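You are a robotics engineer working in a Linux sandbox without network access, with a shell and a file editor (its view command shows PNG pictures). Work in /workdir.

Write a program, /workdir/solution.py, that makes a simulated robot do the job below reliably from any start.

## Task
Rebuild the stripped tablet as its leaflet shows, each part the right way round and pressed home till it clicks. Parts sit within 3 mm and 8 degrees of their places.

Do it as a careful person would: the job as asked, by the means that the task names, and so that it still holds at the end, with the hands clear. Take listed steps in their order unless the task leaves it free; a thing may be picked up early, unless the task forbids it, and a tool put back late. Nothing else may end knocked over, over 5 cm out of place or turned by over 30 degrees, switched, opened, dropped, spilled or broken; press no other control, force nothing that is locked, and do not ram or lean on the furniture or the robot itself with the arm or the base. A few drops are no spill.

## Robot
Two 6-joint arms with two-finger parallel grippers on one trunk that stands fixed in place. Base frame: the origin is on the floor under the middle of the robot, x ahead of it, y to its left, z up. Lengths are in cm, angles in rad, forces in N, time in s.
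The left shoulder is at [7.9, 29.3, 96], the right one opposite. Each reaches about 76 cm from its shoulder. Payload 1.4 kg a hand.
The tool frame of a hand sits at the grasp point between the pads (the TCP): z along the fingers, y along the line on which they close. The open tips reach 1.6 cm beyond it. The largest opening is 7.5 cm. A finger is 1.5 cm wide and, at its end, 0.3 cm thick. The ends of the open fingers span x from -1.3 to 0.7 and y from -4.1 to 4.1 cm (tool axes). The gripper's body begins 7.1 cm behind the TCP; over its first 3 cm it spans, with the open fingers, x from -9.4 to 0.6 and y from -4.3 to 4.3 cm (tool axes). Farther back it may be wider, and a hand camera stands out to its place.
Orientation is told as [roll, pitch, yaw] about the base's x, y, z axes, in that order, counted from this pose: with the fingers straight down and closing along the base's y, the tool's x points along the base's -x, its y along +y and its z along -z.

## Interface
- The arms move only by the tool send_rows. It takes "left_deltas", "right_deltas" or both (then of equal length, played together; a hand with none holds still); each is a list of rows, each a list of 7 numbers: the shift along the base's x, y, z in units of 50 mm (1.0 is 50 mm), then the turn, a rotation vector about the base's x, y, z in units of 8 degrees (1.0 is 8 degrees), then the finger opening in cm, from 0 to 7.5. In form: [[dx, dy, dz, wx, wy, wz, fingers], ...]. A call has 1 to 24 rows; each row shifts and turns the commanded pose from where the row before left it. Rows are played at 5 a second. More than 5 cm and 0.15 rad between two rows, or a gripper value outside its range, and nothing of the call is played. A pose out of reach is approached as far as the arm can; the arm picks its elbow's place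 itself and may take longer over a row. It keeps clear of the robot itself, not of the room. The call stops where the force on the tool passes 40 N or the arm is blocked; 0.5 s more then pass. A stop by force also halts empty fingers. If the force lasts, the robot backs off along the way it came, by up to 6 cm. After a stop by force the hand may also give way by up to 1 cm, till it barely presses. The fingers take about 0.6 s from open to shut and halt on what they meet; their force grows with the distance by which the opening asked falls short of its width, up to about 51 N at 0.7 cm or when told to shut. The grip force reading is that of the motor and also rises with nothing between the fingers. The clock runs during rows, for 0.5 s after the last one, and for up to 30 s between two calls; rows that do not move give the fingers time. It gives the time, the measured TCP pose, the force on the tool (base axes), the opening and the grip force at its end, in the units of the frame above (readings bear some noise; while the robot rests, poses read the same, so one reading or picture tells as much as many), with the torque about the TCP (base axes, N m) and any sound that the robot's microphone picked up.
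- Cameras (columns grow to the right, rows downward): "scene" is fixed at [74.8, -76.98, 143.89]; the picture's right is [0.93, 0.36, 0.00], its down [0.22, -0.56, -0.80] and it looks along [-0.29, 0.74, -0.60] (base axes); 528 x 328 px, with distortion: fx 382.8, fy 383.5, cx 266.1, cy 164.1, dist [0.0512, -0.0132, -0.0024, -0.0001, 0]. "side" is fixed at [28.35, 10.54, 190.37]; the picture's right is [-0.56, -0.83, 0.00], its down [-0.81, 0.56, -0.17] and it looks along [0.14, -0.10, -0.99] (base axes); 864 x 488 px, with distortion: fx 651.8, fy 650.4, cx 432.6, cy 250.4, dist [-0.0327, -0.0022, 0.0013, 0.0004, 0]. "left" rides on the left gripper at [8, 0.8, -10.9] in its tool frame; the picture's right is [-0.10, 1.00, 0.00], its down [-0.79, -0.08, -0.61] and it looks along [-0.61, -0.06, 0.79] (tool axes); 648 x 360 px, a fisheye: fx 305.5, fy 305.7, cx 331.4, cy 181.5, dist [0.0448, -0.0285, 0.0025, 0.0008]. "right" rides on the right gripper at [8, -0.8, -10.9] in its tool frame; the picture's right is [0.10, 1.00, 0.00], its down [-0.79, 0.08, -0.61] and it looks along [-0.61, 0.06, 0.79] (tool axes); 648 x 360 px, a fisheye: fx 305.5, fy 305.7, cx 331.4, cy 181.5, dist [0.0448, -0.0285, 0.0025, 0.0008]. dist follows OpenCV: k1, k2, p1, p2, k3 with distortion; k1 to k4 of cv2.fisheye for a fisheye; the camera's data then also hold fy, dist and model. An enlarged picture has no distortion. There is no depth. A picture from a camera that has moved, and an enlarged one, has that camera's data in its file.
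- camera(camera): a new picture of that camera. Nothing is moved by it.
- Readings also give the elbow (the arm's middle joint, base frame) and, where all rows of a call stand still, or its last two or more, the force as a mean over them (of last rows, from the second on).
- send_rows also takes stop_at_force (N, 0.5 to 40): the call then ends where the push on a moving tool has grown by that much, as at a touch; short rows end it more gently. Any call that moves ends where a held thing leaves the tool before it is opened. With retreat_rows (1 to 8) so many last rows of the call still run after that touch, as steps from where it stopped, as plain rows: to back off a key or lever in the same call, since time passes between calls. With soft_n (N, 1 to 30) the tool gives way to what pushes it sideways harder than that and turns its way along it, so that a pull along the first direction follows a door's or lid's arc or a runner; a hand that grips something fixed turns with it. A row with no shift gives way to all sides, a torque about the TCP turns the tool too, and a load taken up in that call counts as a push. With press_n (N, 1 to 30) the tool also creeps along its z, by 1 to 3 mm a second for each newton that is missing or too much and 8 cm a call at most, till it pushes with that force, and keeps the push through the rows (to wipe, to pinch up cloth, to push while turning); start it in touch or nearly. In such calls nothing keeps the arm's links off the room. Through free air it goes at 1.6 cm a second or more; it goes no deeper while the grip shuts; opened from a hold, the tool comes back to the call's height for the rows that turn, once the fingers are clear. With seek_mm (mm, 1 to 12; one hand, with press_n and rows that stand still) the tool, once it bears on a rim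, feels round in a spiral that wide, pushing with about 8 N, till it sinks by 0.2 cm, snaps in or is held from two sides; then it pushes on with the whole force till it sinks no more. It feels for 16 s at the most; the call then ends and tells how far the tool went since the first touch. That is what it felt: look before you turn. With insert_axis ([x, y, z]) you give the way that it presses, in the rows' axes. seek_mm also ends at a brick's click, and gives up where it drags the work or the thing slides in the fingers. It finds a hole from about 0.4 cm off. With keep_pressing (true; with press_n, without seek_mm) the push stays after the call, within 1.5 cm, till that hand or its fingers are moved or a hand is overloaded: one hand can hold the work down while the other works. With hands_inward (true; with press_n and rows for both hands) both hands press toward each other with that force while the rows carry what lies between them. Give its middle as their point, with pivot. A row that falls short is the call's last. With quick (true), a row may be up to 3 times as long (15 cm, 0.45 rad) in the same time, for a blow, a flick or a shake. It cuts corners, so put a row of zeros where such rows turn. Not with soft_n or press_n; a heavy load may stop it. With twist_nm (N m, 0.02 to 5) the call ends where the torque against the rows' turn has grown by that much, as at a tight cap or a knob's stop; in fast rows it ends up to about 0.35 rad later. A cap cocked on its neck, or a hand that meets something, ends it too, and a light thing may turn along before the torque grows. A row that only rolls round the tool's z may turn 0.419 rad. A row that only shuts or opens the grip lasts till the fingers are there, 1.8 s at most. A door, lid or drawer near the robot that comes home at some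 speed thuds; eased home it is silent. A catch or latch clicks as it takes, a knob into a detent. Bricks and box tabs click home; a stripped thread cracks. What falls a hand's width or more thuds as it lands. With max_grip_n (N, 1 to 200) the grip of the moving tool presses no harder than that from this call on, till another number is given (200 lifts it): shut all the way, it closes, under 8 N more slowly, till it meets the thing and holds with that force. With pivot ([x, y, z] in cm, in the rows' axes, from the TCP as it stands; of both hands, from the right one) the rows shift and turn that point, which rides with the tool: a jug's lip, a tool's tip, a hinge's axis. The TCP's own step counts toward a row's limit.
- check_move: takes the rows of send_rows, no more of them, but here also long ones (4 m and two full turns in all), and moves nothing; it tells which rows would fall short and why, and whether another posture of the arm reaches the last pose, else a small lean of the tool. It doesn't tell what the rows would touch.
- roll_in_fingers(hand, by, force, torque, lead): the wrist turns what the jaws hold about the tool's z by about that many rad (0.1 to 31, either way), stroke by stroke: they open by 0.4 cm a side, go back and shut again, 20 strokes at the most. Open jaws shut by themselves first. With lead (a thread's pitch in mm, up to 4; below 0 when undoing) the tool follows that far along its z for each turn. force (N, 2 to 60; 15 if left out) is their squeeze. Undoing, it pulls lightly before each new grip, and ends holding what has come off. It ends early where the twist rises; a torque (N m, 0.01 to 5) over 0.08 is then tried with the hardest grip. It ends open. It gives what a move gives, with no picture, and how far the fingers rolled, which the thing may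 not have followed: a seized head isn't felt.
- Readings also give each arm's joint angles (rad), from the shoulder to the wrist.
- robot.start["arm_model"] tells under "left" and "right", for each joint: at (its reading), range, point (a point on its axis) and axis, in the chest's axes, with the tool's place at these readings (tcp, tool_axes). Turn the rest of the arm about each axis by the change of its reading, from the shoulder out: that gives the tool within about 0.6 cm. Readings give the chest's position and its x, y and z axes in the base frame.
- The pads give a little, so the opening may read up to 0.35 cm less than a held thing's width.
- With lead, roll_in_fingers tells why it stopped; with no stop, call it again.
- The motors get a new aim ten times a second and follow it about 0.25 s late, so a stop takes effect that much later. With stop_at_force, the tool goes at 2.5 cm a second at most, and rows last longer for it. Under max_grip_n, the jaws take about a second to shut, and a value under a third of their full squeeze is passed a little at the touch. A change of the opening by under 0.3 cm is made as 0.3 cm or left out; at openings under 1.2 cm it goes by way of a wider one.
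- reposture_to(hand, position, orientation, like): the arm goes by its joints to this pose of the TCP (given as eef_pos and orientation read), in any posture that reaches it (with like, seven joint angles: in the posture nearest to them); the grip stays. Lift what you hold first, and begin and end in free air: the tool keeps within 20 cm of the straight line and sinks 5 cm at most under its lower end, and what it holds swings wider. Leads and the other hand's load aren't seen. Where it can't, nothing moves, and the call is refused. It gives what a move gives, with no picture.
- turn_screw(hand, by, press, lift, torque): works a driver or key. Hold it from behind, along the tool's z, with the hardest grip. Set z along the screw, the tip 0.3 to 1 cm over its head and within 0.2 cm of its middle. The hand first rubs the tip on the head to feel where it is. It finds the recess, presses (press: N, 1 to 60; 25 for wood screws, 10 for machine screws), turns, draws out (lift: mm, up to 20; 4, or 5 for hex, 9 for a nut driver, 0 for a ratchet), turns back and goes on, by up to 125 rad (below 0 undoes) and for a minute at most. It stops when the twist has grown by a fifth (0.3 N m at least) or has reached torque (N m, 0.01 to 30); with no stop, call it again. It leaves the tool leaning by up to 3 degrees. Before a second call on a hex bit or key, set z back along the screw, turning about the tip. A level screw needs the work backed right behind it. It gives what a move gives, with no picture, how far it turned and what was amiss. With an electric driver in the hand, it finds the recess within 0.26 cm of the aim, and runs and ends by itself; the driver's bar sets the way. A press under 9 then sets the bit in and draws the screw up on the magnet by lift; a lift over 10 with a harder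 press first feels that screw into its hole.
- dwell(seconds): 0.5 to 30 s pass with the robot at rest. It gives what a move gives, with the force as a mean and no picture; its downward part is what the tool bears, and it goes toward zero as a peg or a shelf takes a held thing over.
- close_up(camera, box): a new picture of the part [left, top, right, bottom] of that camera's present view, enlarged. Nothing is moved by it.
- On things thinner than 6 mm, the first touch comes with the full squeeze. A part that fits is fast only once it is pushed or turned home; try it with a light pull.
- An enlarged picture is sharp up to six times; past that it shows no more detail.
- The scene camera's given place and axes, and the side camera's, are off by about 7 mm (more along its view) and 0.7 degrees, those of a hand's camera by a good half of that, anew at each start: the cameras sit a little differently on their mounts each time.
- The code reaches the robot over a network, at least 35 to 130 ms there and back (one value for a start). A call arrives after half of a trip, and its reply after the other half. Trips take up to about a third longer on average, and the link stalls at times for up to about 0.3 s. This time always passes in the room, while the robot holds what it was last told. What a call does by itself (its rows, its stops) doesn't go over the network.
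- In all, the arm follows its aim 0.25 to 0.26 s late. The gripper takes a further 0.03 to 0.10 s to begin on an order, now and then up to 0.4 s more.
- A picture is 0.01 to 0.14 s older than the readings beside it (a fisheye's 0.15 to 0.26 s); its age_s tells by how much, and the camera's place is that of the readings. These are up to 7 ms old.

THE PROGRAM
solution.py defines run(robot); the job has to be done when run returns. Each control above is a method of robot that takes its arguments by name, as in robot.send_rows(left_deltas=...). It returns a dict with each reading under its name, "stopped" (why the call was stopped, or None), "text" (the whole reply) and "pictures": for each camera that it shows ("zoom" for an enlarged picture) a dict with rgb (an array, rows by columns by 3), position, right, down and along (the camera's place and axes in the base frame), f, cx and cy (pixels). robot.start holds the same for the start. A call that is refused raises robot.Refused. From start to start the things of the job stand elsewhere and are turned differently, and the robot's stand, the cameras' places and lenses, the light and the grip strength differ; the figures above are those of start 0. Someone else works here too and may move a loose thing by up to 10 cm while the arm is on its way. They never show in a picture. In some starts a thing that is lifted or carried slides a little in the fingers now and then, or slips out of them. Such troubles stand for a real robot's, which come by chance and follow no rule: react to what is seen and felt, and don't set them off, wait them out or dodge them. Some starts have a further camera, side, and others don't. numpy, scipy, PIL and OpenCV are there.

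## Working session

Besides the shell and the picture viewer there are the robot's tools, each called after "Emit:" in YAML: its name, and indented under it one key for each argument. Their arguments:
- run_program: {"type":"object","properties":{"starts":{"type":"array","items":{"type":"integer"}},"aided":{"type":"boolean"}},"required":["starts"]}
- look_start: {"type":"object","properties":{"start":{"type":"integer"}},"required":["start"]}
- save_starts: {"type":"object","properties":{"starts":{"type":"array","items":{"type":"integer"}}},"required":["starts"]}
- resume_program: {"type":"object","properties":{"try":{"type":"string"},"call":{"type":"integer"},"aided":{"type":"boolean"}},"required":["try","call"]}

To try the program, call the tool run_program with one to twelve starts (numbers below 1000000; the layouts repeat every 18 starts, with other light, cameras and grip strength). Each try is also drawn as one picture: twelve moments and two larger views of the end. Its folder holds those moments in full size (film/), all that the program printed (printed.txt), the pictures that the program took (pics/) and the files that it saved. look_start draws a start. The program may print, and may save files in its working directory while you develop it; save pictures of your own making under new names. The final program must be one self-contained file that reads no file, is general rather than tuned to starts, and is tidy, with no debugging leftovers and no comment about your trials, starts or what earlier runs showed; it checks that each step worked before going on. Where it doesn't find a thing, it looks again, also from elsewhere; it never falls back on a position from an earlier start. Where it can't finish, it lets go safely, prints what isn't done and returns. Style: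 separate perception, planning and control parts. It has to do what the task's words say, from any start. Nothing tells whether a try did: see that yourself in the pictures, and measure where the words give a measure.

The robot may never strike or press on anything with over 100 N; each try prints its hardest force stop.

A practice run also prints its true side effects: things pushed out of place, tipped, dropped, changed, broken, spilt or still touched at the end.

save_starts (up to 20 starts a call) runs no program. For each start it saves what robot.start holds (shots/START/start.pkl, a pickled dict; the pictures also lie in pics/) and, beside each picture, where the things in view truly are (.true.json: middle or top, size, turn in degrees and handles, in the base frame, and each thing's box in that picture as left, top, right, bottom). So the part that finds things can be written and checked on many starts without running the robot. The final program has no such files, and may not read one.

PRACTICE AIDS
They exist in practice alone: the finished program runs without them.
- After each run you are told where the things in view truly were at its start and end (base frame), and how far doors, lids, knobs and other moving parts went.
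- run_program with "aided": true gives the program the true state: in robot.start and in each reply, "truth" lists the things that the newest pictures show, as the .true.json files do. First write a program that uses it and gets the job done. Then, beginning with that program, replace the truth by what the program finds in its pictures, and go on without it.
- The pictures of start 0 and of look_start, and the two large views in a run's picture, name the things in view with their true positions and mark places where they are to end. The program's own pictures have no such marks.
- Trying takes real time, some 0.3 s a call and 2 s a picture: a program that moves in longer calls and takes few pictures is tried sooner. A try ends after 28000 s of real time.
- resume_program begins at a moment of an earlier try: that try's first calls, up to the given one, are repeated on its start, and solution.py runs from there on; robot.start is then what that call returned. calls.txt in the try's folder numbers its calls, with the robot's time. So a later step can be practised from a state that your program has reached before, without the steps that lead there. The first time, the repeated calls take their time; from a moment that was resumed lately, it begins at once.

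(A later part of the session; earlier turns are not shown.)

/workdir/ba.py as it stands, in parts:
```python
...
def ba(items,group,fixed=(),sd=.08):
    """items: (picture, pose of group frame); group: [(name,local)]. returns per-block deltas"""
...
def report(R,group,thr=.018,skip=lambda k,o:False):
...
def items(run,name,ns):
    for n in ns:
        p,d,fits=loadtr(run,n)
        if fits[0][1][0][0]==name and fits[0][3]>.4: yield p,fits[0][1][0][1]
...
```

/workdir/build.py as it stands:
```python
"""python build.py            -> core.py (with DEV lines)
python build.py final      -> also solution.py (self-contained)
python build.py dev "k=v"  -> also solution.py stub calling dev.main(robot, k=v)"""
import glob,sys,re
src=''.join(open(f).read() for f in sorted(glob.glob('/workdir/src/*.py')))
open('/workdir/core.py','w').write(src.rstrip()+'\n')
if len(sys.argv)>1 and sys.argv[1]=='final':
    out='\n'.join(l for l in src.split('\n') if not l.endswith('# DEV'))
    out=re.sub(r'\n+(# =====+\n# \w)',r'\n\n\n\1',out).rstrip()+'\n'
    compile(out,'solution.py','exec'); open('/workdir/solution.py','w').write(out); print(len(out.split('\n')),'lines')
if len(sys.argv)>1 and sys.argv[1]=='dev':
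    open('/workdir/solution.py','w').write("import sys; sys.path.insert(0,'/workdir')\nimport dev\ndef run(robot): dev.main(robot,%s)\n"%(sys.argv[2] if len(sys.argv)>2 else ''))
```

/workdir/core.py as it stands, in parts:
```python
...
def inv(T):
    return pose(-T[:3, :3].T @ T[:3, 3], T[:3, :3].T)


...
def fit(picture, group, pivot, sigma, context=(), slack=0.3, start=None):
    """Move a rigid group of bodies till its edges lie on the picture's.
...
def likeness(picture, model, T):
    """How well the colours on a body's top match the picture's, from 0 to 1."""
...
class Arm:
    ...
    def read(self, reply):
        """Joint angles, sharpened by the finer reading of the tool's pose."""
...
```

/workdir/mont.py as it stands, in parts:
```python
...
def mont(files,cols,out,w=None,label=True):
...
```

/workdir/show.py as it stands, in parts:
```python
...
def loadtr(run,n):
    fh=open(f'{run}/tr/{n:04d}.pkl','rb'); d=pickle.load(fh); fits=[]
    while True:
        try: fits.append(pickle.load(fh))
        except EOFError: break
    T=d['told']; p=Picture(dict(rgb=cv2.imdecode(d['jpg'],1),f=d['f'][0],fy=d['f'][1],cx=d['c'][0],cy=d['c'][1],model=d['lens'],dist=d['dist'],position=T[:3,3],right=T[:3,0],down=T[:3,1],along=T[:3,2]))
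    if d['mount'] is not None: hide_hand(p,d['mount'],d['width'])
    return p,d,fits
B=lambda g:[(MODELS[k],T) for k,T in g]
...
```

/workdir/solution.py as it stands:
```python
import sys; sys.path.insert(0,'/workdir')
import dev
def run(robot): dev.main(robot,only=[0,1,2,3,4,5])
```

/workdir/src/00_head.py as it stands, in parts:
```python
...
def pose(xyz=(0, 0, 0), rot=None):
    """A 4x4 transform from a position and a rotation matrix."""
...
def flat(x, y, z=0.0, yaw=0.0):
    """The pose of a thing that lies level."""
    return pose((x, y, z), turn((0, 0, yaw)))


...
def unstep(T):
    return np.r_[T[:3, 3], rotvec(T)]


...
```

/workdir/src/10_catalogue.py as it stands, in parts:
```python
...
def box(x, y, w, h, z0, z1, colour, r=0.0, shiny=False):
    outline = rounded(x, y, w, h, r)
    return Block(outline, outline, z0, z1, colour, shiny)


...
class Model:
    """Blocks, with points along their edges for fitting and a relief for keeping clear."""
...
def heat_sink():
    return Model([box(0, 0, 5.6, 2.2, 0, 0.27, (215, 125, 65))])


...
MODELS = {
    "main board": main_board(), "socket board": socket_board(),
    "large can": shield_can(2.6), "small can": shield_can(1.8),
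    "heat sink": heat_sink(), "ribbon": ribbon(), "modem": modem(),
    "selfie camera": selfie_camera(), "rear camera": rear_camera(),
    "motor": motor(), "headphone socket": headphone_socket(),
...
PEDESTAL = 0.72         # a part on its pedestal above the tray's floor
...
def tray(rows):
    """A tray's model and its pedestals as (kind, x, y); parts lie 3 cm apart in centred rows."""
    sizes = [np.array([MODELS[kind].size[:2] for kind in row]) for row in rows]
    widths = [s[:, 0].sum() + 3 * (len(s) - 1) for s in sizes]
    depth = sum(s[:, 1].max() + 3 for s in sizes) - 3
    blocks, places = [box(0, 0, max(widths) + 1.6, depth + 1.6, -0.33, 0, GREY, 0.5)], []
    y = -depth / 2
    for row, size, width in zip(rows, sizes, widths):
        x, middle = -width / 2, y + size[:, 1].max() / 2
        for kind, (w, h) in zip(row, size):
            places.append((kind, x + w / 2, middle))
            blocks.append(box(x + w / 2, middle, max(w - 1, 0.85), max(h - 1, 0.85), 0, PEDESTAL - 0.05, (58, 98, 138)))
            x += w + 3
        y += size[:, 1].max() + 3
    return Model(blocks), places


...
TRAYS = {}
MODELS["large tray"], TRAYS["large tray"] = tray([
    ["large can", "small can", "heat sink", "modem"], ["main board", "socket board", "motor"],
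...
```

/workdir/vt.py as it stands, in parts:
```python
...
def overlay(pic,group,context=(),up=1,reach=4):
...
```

View /workdir/v/a.png

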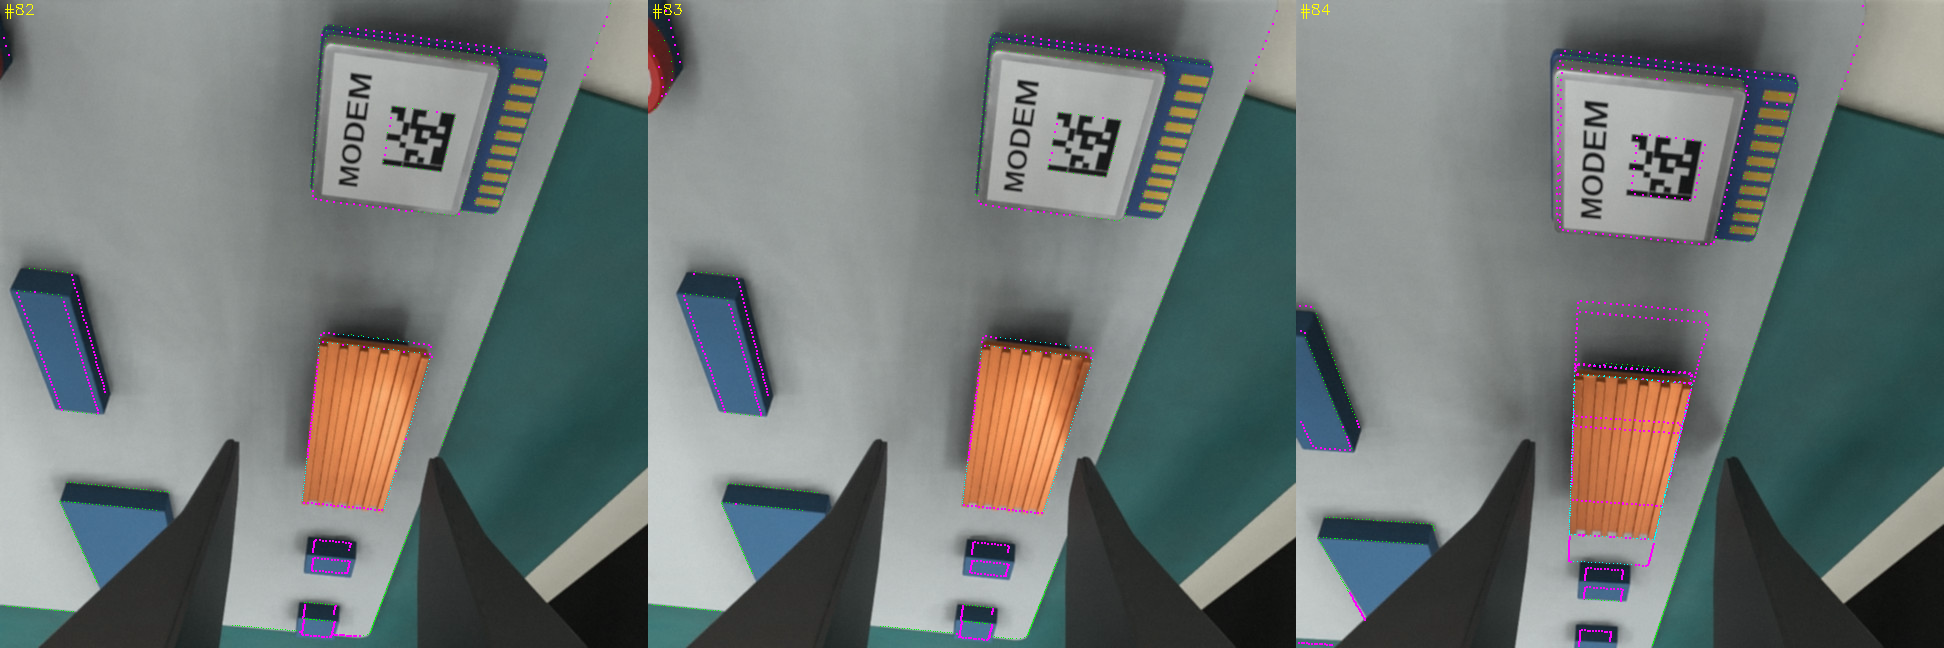

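```bash
cd /workdir; cat ba.py; grep "sight\|CHECKP\|route" runs/018_start10/log.txt | awk '{ if ($3 ~ /#/) printf "%s:%s ",$3,$5; else print "\n" $3,$4,$5,$6,$7,$8}' | cut -c1-400
```

```text
from show import *
from scipy.spatial import cKDTree
import sys,glob,collections
np.set_printoptions(precision=3,suppress=True,linewidth=200)
def ba(items,group,fixed=(),sd=.08):
    """items: (picture, pose of group frame); group: [(name,local)]. returns per-block deltas"""
    idx={}
    def P(k): return idx.setdefault(k,len(idx))
    rowsets=[]; G=[(MODELS[k],L) for k,L in group]; trees={k:cKDTree(MODELS[k].points+MODELS[k].lower[:,None]*[0,0,1e-4]) for k,_ in group}; sc=[]
    for p,T in items:
        r=max((fit(p,G,T,(2,2,2,.1,.1,.1),slack=sl) for sl in (.25,1.)),key=lambda r:r.score); T=r.pose; sc.append(r.score)
        e=find_edges(p,[(m,T@L) for m,L in G],[],1,6)
        if e is None or r.score<.3: continue
        uv=p.project(e.points); gaps=e.places-(uv*e.normals).sum(1)[:,None]; w=e.strength/(1+(gaps/2.5)**2)**2; c=w.argmax(1)[:,None]
        gap=np.take_along_axis(gaps,c,1)[:,0]; st=np.take_along_axis(e.strength,c,1)[:,0]
        pull=np.stack([((p.project(e.points+.01*a)-uv)*e.normals).sum(1)/.01 for a in T[:3,:3].T],1); local=apply(inv(T),e.points)
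        Jp=np.c_[pull,np.cross(local,pull)]; ent=[]
        for b,(k,L) in enumerate(group):
            sel=np.flatnonzero(e.body==b)
            if not len(sel): continue
            M=MODELS[k]; pts=apply(inv(L),local[sel]); ii=trees[k].query(pts)[1]; pl=pull[sel]@L[:3,:3]
            for i,j,pt,g in zip(sel,ii,pts,pl):
                o=M.owner[j]; B=M.blocks[o]; ol=B.foot if M.lower[j] else B.outline; lo,hi=ol.min(0),ol.max(0); s=(pt[:2]-lo)/(hi-lo)
                ent+=[(i,P((k,o,'x')),g[0]),(i,P((k,o,'y')),g[1]),(i,P((k,o,'w')),g[0]*(s[0]-.5)),(i,P((k,o,'h')),g[1]*(s[1]-.5)),(i,P((k,'z',round(pt[2],3)+0.)),g[2])]
                if b: ent+=[(i,P((k,b,'X')),g[0]),(i,P((k,b,'Y')),g[1]),(i,P((k,b,'A')),g[1]*pt[0]-g[0]*pt[1]),(i,P(('all','Z',0)),g[2])]
        print('%.2f'%r.score,end=' ') if len(group)==1 else 0; rowsets.append((Jp,np.array(ent),gap,st))
    from scipy.sparse import csr_matrix,diags
    n=len(idx); x=np.zeros(n); keys=list(idx); pri=np.array([1/1e-3**2 if k in fixed or (k[1]==0 and k[2] in 'xy' and k[0]!='shell') or (k[1]=='z' and k[2]==0) else 1/sd**2 for k in keys]); ps=[np.zeros(6) for _ in rowsets]
    As=[csr_matrix((E[:,2],(E[:,0].astype(int),E[:,1].astype(int))),shape=(len(g),n)) for _,E,g,_ in rowsets]
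    for tol in (3,2,1.5,1,1,.8):
        H=np.diag(pri); g=np.zeros(n); tmp=[]
        for (Jp,E,gap,st),A,dp in zip(rowsets,As,ps):
            w=st/(1+((gap-A@x-Jp@dp)/tol)**2)**2/9; Hp=np.linalg.inv(Jp.T@(Jp*w[:,None])+np.eye(6)*1e-3); C=A.T@(Jp*w[:,None])
            H+=(A.T@diags(w)@A).toarray()-C@Hp@C.T; g+=A.T@(w*gap)-C@Hp@(Jp.T@(w*gap)); tmp.append((Hp,w))
        x=np.linalg.solve(H,g); ps=[Hp@(r[0].T@(w*(r[2]-A@x))) for (Hp,w),r,A in zip(tmp,rowsets,As)]
    print('pictures',len(rowsets),'mean score %.3f'%np.mean(sc)); return dict(zip(keys,zip(x,np.sqrt(np.diag(np.linalg.inv(H))))))
def report(R,group,thr=.018,skip=lambda k,o:False):
    for k in dict.fromkeys(k for k,_ in group):
        M=MODELS[k]; out=['z%.2f%+.3f'%(key[2],v[0]) for key,v in R.items() if key[0]==k and key[1]=='z' and key[2]!=0]
        for b,(kk,_) in enumerate(group):
            if kk==k and (k,b,'X') in R: out.append('off(%.2f %.2f %.3f)'%tuple(R[(k,b,c)][0] for c in 'XYA'))
        for o,B in enumerate(M.blocks):
            if (k,o,'x') not in R or skip(k,o): continue
            d=np.array([R[(k,o,c)][0] for c in 'xywh']); lo,hi=B.foot.min(0),B.foot.max(0)
            if (abs(d)*[1,1,.6,.6]).max()>thr: out.append('[%d %s>%s]'%(o,' '.join('%.2f'%v for v in np.r_[(lo+hi)/2,hi-lo]),' '.join('%+.2f'%v for v in d)))
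        print(k,':',' '.join(out))
    if ('all','Z',0) in R: print('Z',R[('all','Z',0)])
def items(run,name,ns):
    for n in ns:
        p,d,fits=loadtr(run,n)
        if fits[0][1][0][0]==name and fits[0][3]>.4: yield p,fits[0][1][0][1]
if __name__=='__main__':
  ns=[n for n in range(1,147) if not 102<=n<=115]
  for name in sys.argv[1:]:
    g=[(name,np.eye(4))]+[(k,flat(x,y,PEDESTAL)) for k,x,y in TRAYS.get(name,[]) if k!='battery']
    it=list(items('runs/017_start10',name,ns))
    if name=='small tray': it+=list(items('runs/013_start10',name,range(140,176,3)))[:4]
    R=ba(it,g); M=MODELS[name]
    report(R,g,skip=lambda k,o:MODELS[k].blocks[o].outline is not MODELS[k].blocks[o].foot)
    for k in ('shell','main board'):
        W=[(o,B) for o,B in enumerate(MODELS[k].blocks) if B.outline is not B.foot and (k,o,'x') in R]
        if W: print(k,'walls',' '.join('%d(%.1f,%.1f):%+.2f,%+.2f'%(o,*B.foot.mean(0),R[(k,o,'x')][0],R[(k,o,'y')][0]) for o,B in W if max(abs(R[(k,o,'x')][0]),abs(R[(k,o,'y')][0]))>.02),'size',np.median([sorted([R[(k,o,'w')][0],R[(k,o,'h')][0]],key=lambda v:0)[::1 if np.ptp(B.foot[:,0])>.2 else -1] for o,B in W],0))
#7:0.97 #8:0.97 #9:0.99 #10:0.88 
CHECKPOINT 43 surveyed pics 30 real

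CHECKPOINT 43 == fit main board

route right cost 0.6 + 0.2
#11:0.93 #12:0.85 #13:0.92 #14:0.87 #15:0.92 #16:0.88 #17:0.94 #18:0.96 #19:0.94 #20:0.95 #21:0.95 #22:0.95 #23:0.95 #24:0.94 #25:0.91 #26:0.94 #27:0.90 #28:0.89 
CHECKPOINT 93 == fit socket board

route right cost 0.3 + 0.1
#29:0.84 #30:0.81 #31:0.83 #32:0.86 #33:0.86 #34:0.89 #35:0.93 #36:0.94 #37:0.94 #38:0.94 #39:0.94 #40:0.91 #41:0.96 
CHECKPOINT 130 == fit large can

route left cost 0.4 + 0.2
#42:0.91 #43:0.91 #44:0.92 #45:0.92 #46:0.90 #47:0.90 #48:0.90 #49:0.90 #50:0.91 #51:0.88 #52:0.89 #53:0.82 #54:0.84 #55:0.83 #56:0.84 #57:0.81 #58:0.88 #59:0.92 #60:0.91 
CHECKPOINT 183 == fit small can

route right cost 0.6 + 0.1
#61:0.86 #62:0.82 #63:0.83 #64:0.81 #65:0.81 #66:0.84 #67:0.94 #68:0.89 #69:0.89 #70:0.90 #71:0.89 #72:0.88 #73:0.90 #74:0.90 #75:0.91 #76:0.90 #77:0.89 #78:0.88 
CHECKPOINT 234 == fit heat sink

route right cost 0.8 + 0.7
#79:0.73 #80:0.74 #81:0.72 #82:0.69 #83:0.67 #84:0.61 #85:0.15 #86:0.07 #87:0.11 #88:0.12 #89:0.07 #90:0.10 #91:0.76 #92:0.70 #93:0.57 
route right cost 0.6 + 0.2
#94:0.58 #95:0.42 #96:0.57 #97:0.58 #98:0.94 #99:0.93 #100:0.94 #101:0.93 #102:0.94 
route left cost 0.2 + 0.2
#103:0.91 #104:0.92 #105:0.90 #106:0.90 #107:0.91 #108:0.91 #109:0.91 #110:0.90 #111:0.90 #112:0.90 #113:0.92 #114:0.88 #115:0.88 
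CHECKPOINT 336 == fit ribbon pics

route right cost 0.0 + 0.1
#116:0.96 #117:0.94 #118:0.96 #119:0.95 #120:0.97 #121:0.93 #122:0.94 #123:0.95 #124:0.96 #125:0.94 #126:0.95 #127:0.94 #128:0.89 #129:0.77 #130:0.75 
```

```bash
cd /workdir; sed -i 's/max(w - 1, 0.85), max(h - 1, 0.85)/max(w - 1, 1.2), max(h - 1, 1.2)/' src/10_catalogue.py; python build.py; cat > t13.py <<'E'
from ba import *
name='large tray'
g=[(name,np.eye(4))]+[(k,flat(x,y,PEDESTAL)) for k,x,y in TRAYS[name] if k in('modem','motor','ribbon','heat sink')]
it=list(items('runs/018_start10',name,[61,62,63,64,65,79,80,81,82,83,84]))
R=ba(it,g); report(R,g,thr=0.01)
g2=g[:1]+[x for x in g[1:] if x[0]!='heat sink']
it2=list(items('runs/018_start10',name,[92,93,94,96,116,117,118,119,120]))
R=ba(it2,g2); report(R,g2,thr=0.01)
ims=[]
for (p,T),gg in ((it[0],g),(it[-1],g),(it2[0],g2)):
    G=[(MODELS[k],L) for k,L in gg]; r=fit(p,G,T,(2,2,2,.1,.1,.1),slack=.3); ims.append(overlay(p,[(m,r.pose@L) for m,L in G])); print(r.score)
mont(ims,3,'v/a.png')
E
python t13.py
```

```text
pictures 11 mean score 0.781
large tray : z0.67+0.001 [0 0.00 0.00 22.76 25.30>-0.00 +0.00 +0.03 -0.00] [1 -9.29 -10.35 1.58 1.20>+0.08 +0.00 +0.05 +0.37] [2 -4.11 -10.35 1.20 1.20>+0.00 -0.03 +0.05 -0.00] [5 -5.84 -3.85 8.20 3.00>-0.02 -0.00 -0.03 -0.02] [6 3.96 -3.85 3.40 1.20>-0.02 -0.00 -0.03 -0.07] [7 9.80 -3.85 1.20 1.20>-0.00 +0.01 +0.00 -0.01]
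heat sink : z0.27+0.022 off(0.01 -0.01 -0.000)
modem : z0.15+0.004 z0.16+0.013 z0.38+0.027 z0.41+0.011 off(0.01 -0.00 0.000) [0 0.00 0.00 2.20 3.00>+0.00 +0.00 -0.02 +0.01] [11 0.00 0.30 2.10 2.30>+0.01 -0.00 -0.03 -0.01]
motor : z0.46+0.020 off(-0.00 0.02 -0.000)
ribbon : 
Z (np.float64(-0.027883690062636135), np.float64(0.02720176498642673))
pictures 9 mean score 0.651
large tray : z-0.33+0.044 z0.67-0.002 [0 0.00 0.00 22.76 25.30>-0.00 +0.00 -0.02 -0.05] [1 -9.29 -10.35 1.58 1.20>+0.04 -0.06 +0.02 +0.03] [2 -4.11 -10.35 1.20 1.20>-0.02 -0.10 +0.06 +0.05] [3 2.58 -10.35 4.60 1.20>+0.05 -0.03 +0.03 +0.02] [5 -5.84 -3.85 8.20 3.00>-0.02 +0.02 -0.02 -0.03] [6 3.96 -3.85 3.40 1.20>-0.03 +0.03 -0.01 -0.08] [8 -6.50 6.50 4.60 7.40>+0.03 -0.01 +0.00 -0.01] [9 2.10 6.50 4.60 7.40>+0.04 +0.02 -0.04 -0.05] [10 8.60 6.50 1.20 9.70>+0.06 +0.00 -0.03 -0.00]
modem : z0.15+0.049 z0.16+0.005 z0.38-0.075 z0.41+0.015 off(0.02 -0.01 0.008) [0 0.00 0.00 2.20 3.00>-0.00 -0.00 -0.02 +0.01] [1 -0.90 -1.27 0.12 0.38>-0.01 -0.00 +0.00 +0.01] [8 0.50 -1.27 0.12 0.38>+0.01 -0.00 -0.01 +0.01] [9 0.70 -1.27 0.12 0.38>+0.02 -0.01 -0.01 +0.00] [10 0.90 -1.27 0.12 0.38>+0.02 -0.01 -0.00 +0.00] [11 0.00 0.30 2.10 2.30>-0.01 +0.03 -0.01 -0.07] [12 0.02 0.02 0.80 0.88>-0.00 +0.02 +0.01 -0.01]
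motor : z0.46-0.004 z0.47-0.001 off(-0.00 -0.01 -0.000)
ribbon : z0.34-0.036 off(0.02 -0.11 -0.002) [0 0.00 -5.00 1.40 0.70>+0.00 -0.00 -0.03 -0.00] [1 0.00 5.00 1.40 0.70>-0.01 +0.01 -0.00 +0.03] [2 0.00 0.00 1.20 9.30>-0.01 -0.00 -0.04 +0.00] [3 0.00 3.88 0.84 0.85>-0.00 -0.01 +0.03 +0.04]
Z (np.float64(-0.0679163124332213), np.float64(0.049399560751434694))
0.806930693069307
0.7731397459165155
0.6713021491782554
```

View /workdir/v/a.png

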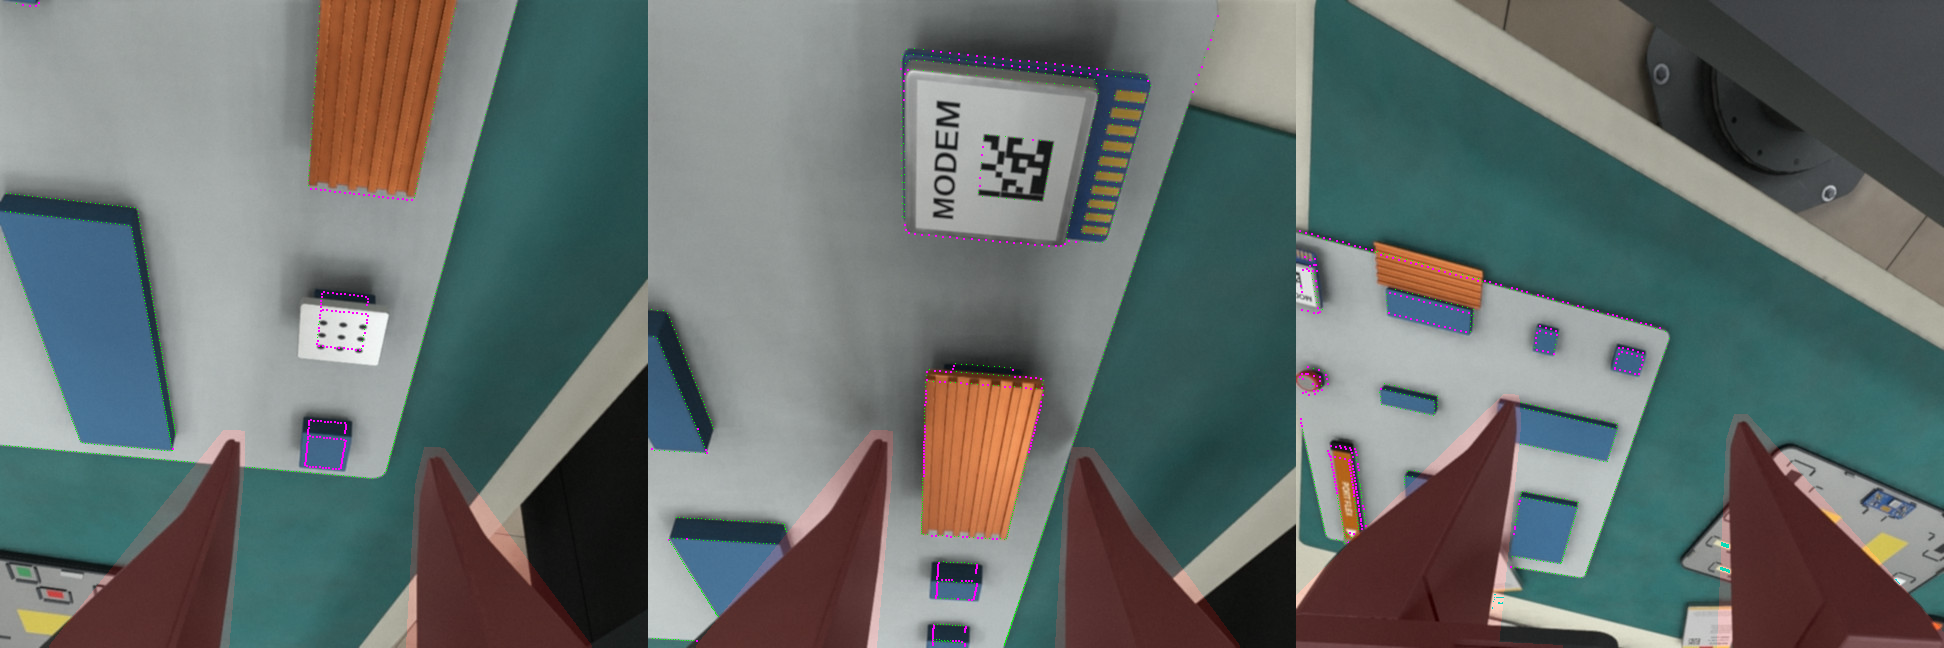

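```bash
cd /workdir; sed -i 's/max(w - 1, 1.2), max(h - 1, 1.2)/max(w - 1, 0.7 * w), max(h - 1, 0.7 * h)/' src/10_catalogue.py; python build.py; python - <<'E'
from show import *
ims=[]
for n,b in ((84,(255,350,415,560)),(106,(250,330,410,540)),(113,(250,350,410,560)),(99,(250,330,410,540))):
    p,d,f=loadtr('runs/018_start10',n); ims.append(cv2.resize(p.rgb.astype(np.uint8)[b[1]:b[3],b[0]:b[2]],None,fx=3,fy=3,interpolation=cv2.INTER_CUBIC))
mont(ims,4,'v/a.png')
E
```

```text
(no output)
```

View /workdir/v/a.png

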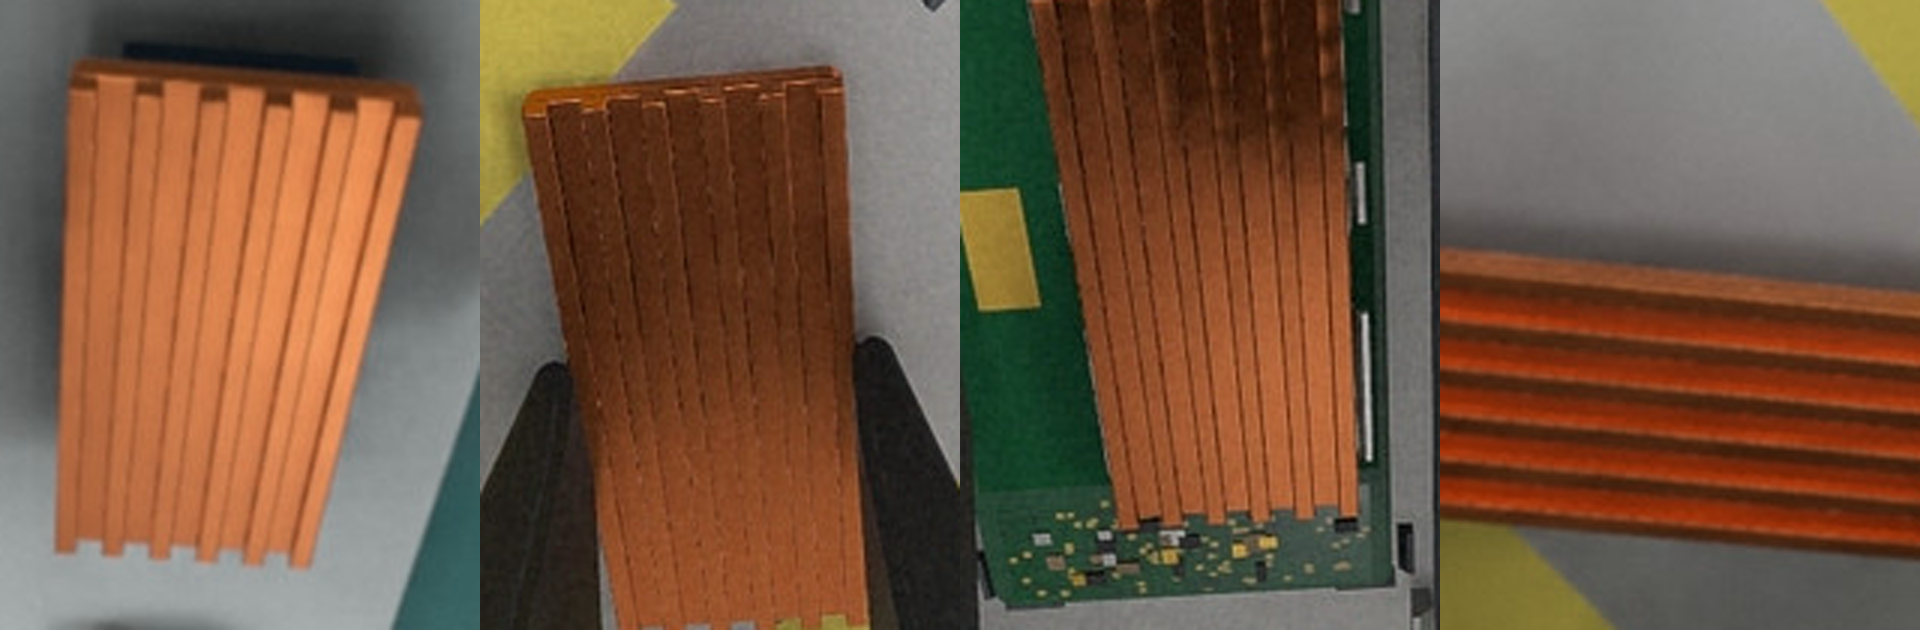

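```bash
cd /workdir; python - <<'E'
p='/workdir/src/10_catalogue.py'; s=open(p).read()
s=s.replace('''    return Model([box(0, 0, 5.6, 2.2, 0, 0.27, (215, 125, 65))])''','''    copper = (190, 108, 55)
    outer_fins = [box(0, side * 1.01, 5.5, 0.17, 0.16, 0.3, copper) for side in (-1, 1)]
    return Model([box(0, 0, 5.6, 2.2, 0, 0.16, copper, 0.08), *outer_fins])''')
open(p,'w').write(s)
E
python build.py; cat > t13.py <<'E'
from ba import *
name='large tray'
g=[(name,np.eye(4))]+[(k,flat(x,y,PEDESTAL)) for k,x,y in TRAYS[name] if k in('modem','motor','ribbon','heat sink')]
it=list(items('runs/018_start10',name,[79,80,81,82,83,84]))
R=ba(it,g); report(R,g,thr=0.01)
g3=[(name,np.eye(4))]+[(k,flat(x,y,PEDESTAL)) for k,x,y in TRAYS[name] if k!='battery']
R=ba(list(items('runs/017_start10',name,[n for n in range(1,147) if not 102<=n<=115])),g3); report(R,g3[:1]+[x for x in g3 if x[0]=='heat sink'],thr=.01)
ims=[]
for n in (82,84,99,104,106,110,113):
    p,d,fits=loadtr('runs/018_start10',n)
    for tag,gg,c,s in fits:
        if tag=='measure heat sink':
            r=fit(p,[(MODELS['heat sink'],np.eye(4))],gg[0][1],(.3,.3,.1,.03,.03,.1),B(c),.3); print(n,'%.2f>%.2f'%(s,r.score),r.count,unstep(inv(gg[0][1])@r.pose),'%.2f'%likeness(p,MODELS['heat sink'],r.pose)); ims.append(overlay(p,[(MODELS['heat sink'],r.pose)],B(c),2)[600:1200,440:900]); break
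mont(ims[::2],4,'v/a.png')
E
python t13.py
```

```text
pictures 6 mean score 0.853
large tray : z0.67+0.002 [1 -9.29 -10.35 1.81 1.52>-0.01 +0.01 +0.04 +0.06] [2 -4.11 -10.35 1.25 1.52>+0.01 +0.00 +0.02 +0.06] [5 -5.84 -3.85 8.20 3.00>-0.02 -0.00 -0.01 -0.02] [6 3.96 -3.85 3.40 1.12>-0.02 +0.00 -0.03 +0.01] [7 9.80 -3.85 0.89 0.89>+0.00 -0.01 -0.00 +0.01]
heat sink : z0.16-0.012 z0.30+0.006 off(0.01 -0.00 -0.001) [0 0.00 0.00 5.60 2.20>-0.00 +0.00 -0.01 -0.02] [1 0.00 -1.01 5.50 0.17>+0.02 -0.02 +0.03 +0.01] [2 0.00 1.01 5.50 0.17>-0.00 +0.00 +0.02 +0.02]
modem : z0.15+0.006 z0.16+0.016 z0.38+0.029 z0.41+0.014 off(0.02 -0.00 0.000) [0 0.00 0.00 2.20 3.00>+0.00 +0.00 -0.02 +0.01] [11 0.00 0.30 2.10 2.30>+0.01 -0.00 -0.03 -0.01]
motor : z0.46-0.011 off(-0.02 0.00 -0.001)
ribbon : 
Z (np.float64(-0.031060394528775143), np.float64(0.03726710714321097))
pictures 48 mean score 0.884
large tray : z-0.33+0.002 z0.67-0.009 [0 0.00 0.00 22.76 25.30>+0.00 -0.00 +0.04 -0.01] [1 -9.29 -10.35 1.81 1.52>-0.00 +0.01 -0.00 +0.05] [2 -4.11 -10.35 1.25 1.52>-0.01 +0.01 +0.04 +0.04] [3 2.58 -10.35 4.60 1.54>-0.01 +0.03 -0.00 +0.01] [4 9.48 -10.35 1.54 2.10>+0.02 +0.01 -0.00 +0.04] [5 -5.84 -3.85 8.20 3.00>-0.02 +0.00 -0.01 +0.00] [6 3.96 -3.85 3.40 1.12>-0.02 +0.01 -0.03 +0.00] [7 9.80 -3.85 0.89 0.89>-0.00 +0.01 +0.00 +0.02] [8 -6.50 6.50 4.60 7.40>-0.00 +0.01 -0.02 -0.02] [9 2.10 6.50 4.60 7.40>-0.00 +0.01 -0.02 -0.01] [10 8.60 6.50 0.98 9.70>-0.00 +0.02 -0.00 -0.01]
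heat sink : z0.16-0.032 z0.30-0.012 [0 0.00 0.00 5.60 2.20>-0.00 +0.00 +0.00 +0.06] [1 0.00 -1.01 5.50 0.17>+0.01 -0.05 +0.06 +0.01] [2 0.00 1.01 5.50 0.17>+0.01 -0.05 +0.07 +0.00]
Z (np.float64(-0.00786494535865146), np.float64(0.006010753469906379))
82 0.57>0.71 143 [ 0.005  0.012  0.085 -0.017 -0.012  0.003] 0.89
84 0.52>0.67 139 [ 0.084 -0.004  0.112 -0.009 -0.03  -0.003] 0.89
99 0.32>0.39 109 [-0.166  0.08   0.147 -0.08  -0.001  0.027] 0.58
104 0.76>0.82 152 [-0.017  0.003  0.006  0.003  0.007 -0.001] 0.91
106 0.71>0.78 91 [-0.001  0.005 -0.019  0.002  0.006  0.002] 0.83
110 0.63>0.63 75 [-0.33   0.018  0.145  0.001 -0.041  0.002] 0.75
113 0.86>0.88 162 [-0.074  0.006  0.08  -0.008  0.013 -0.003] 0.91
```

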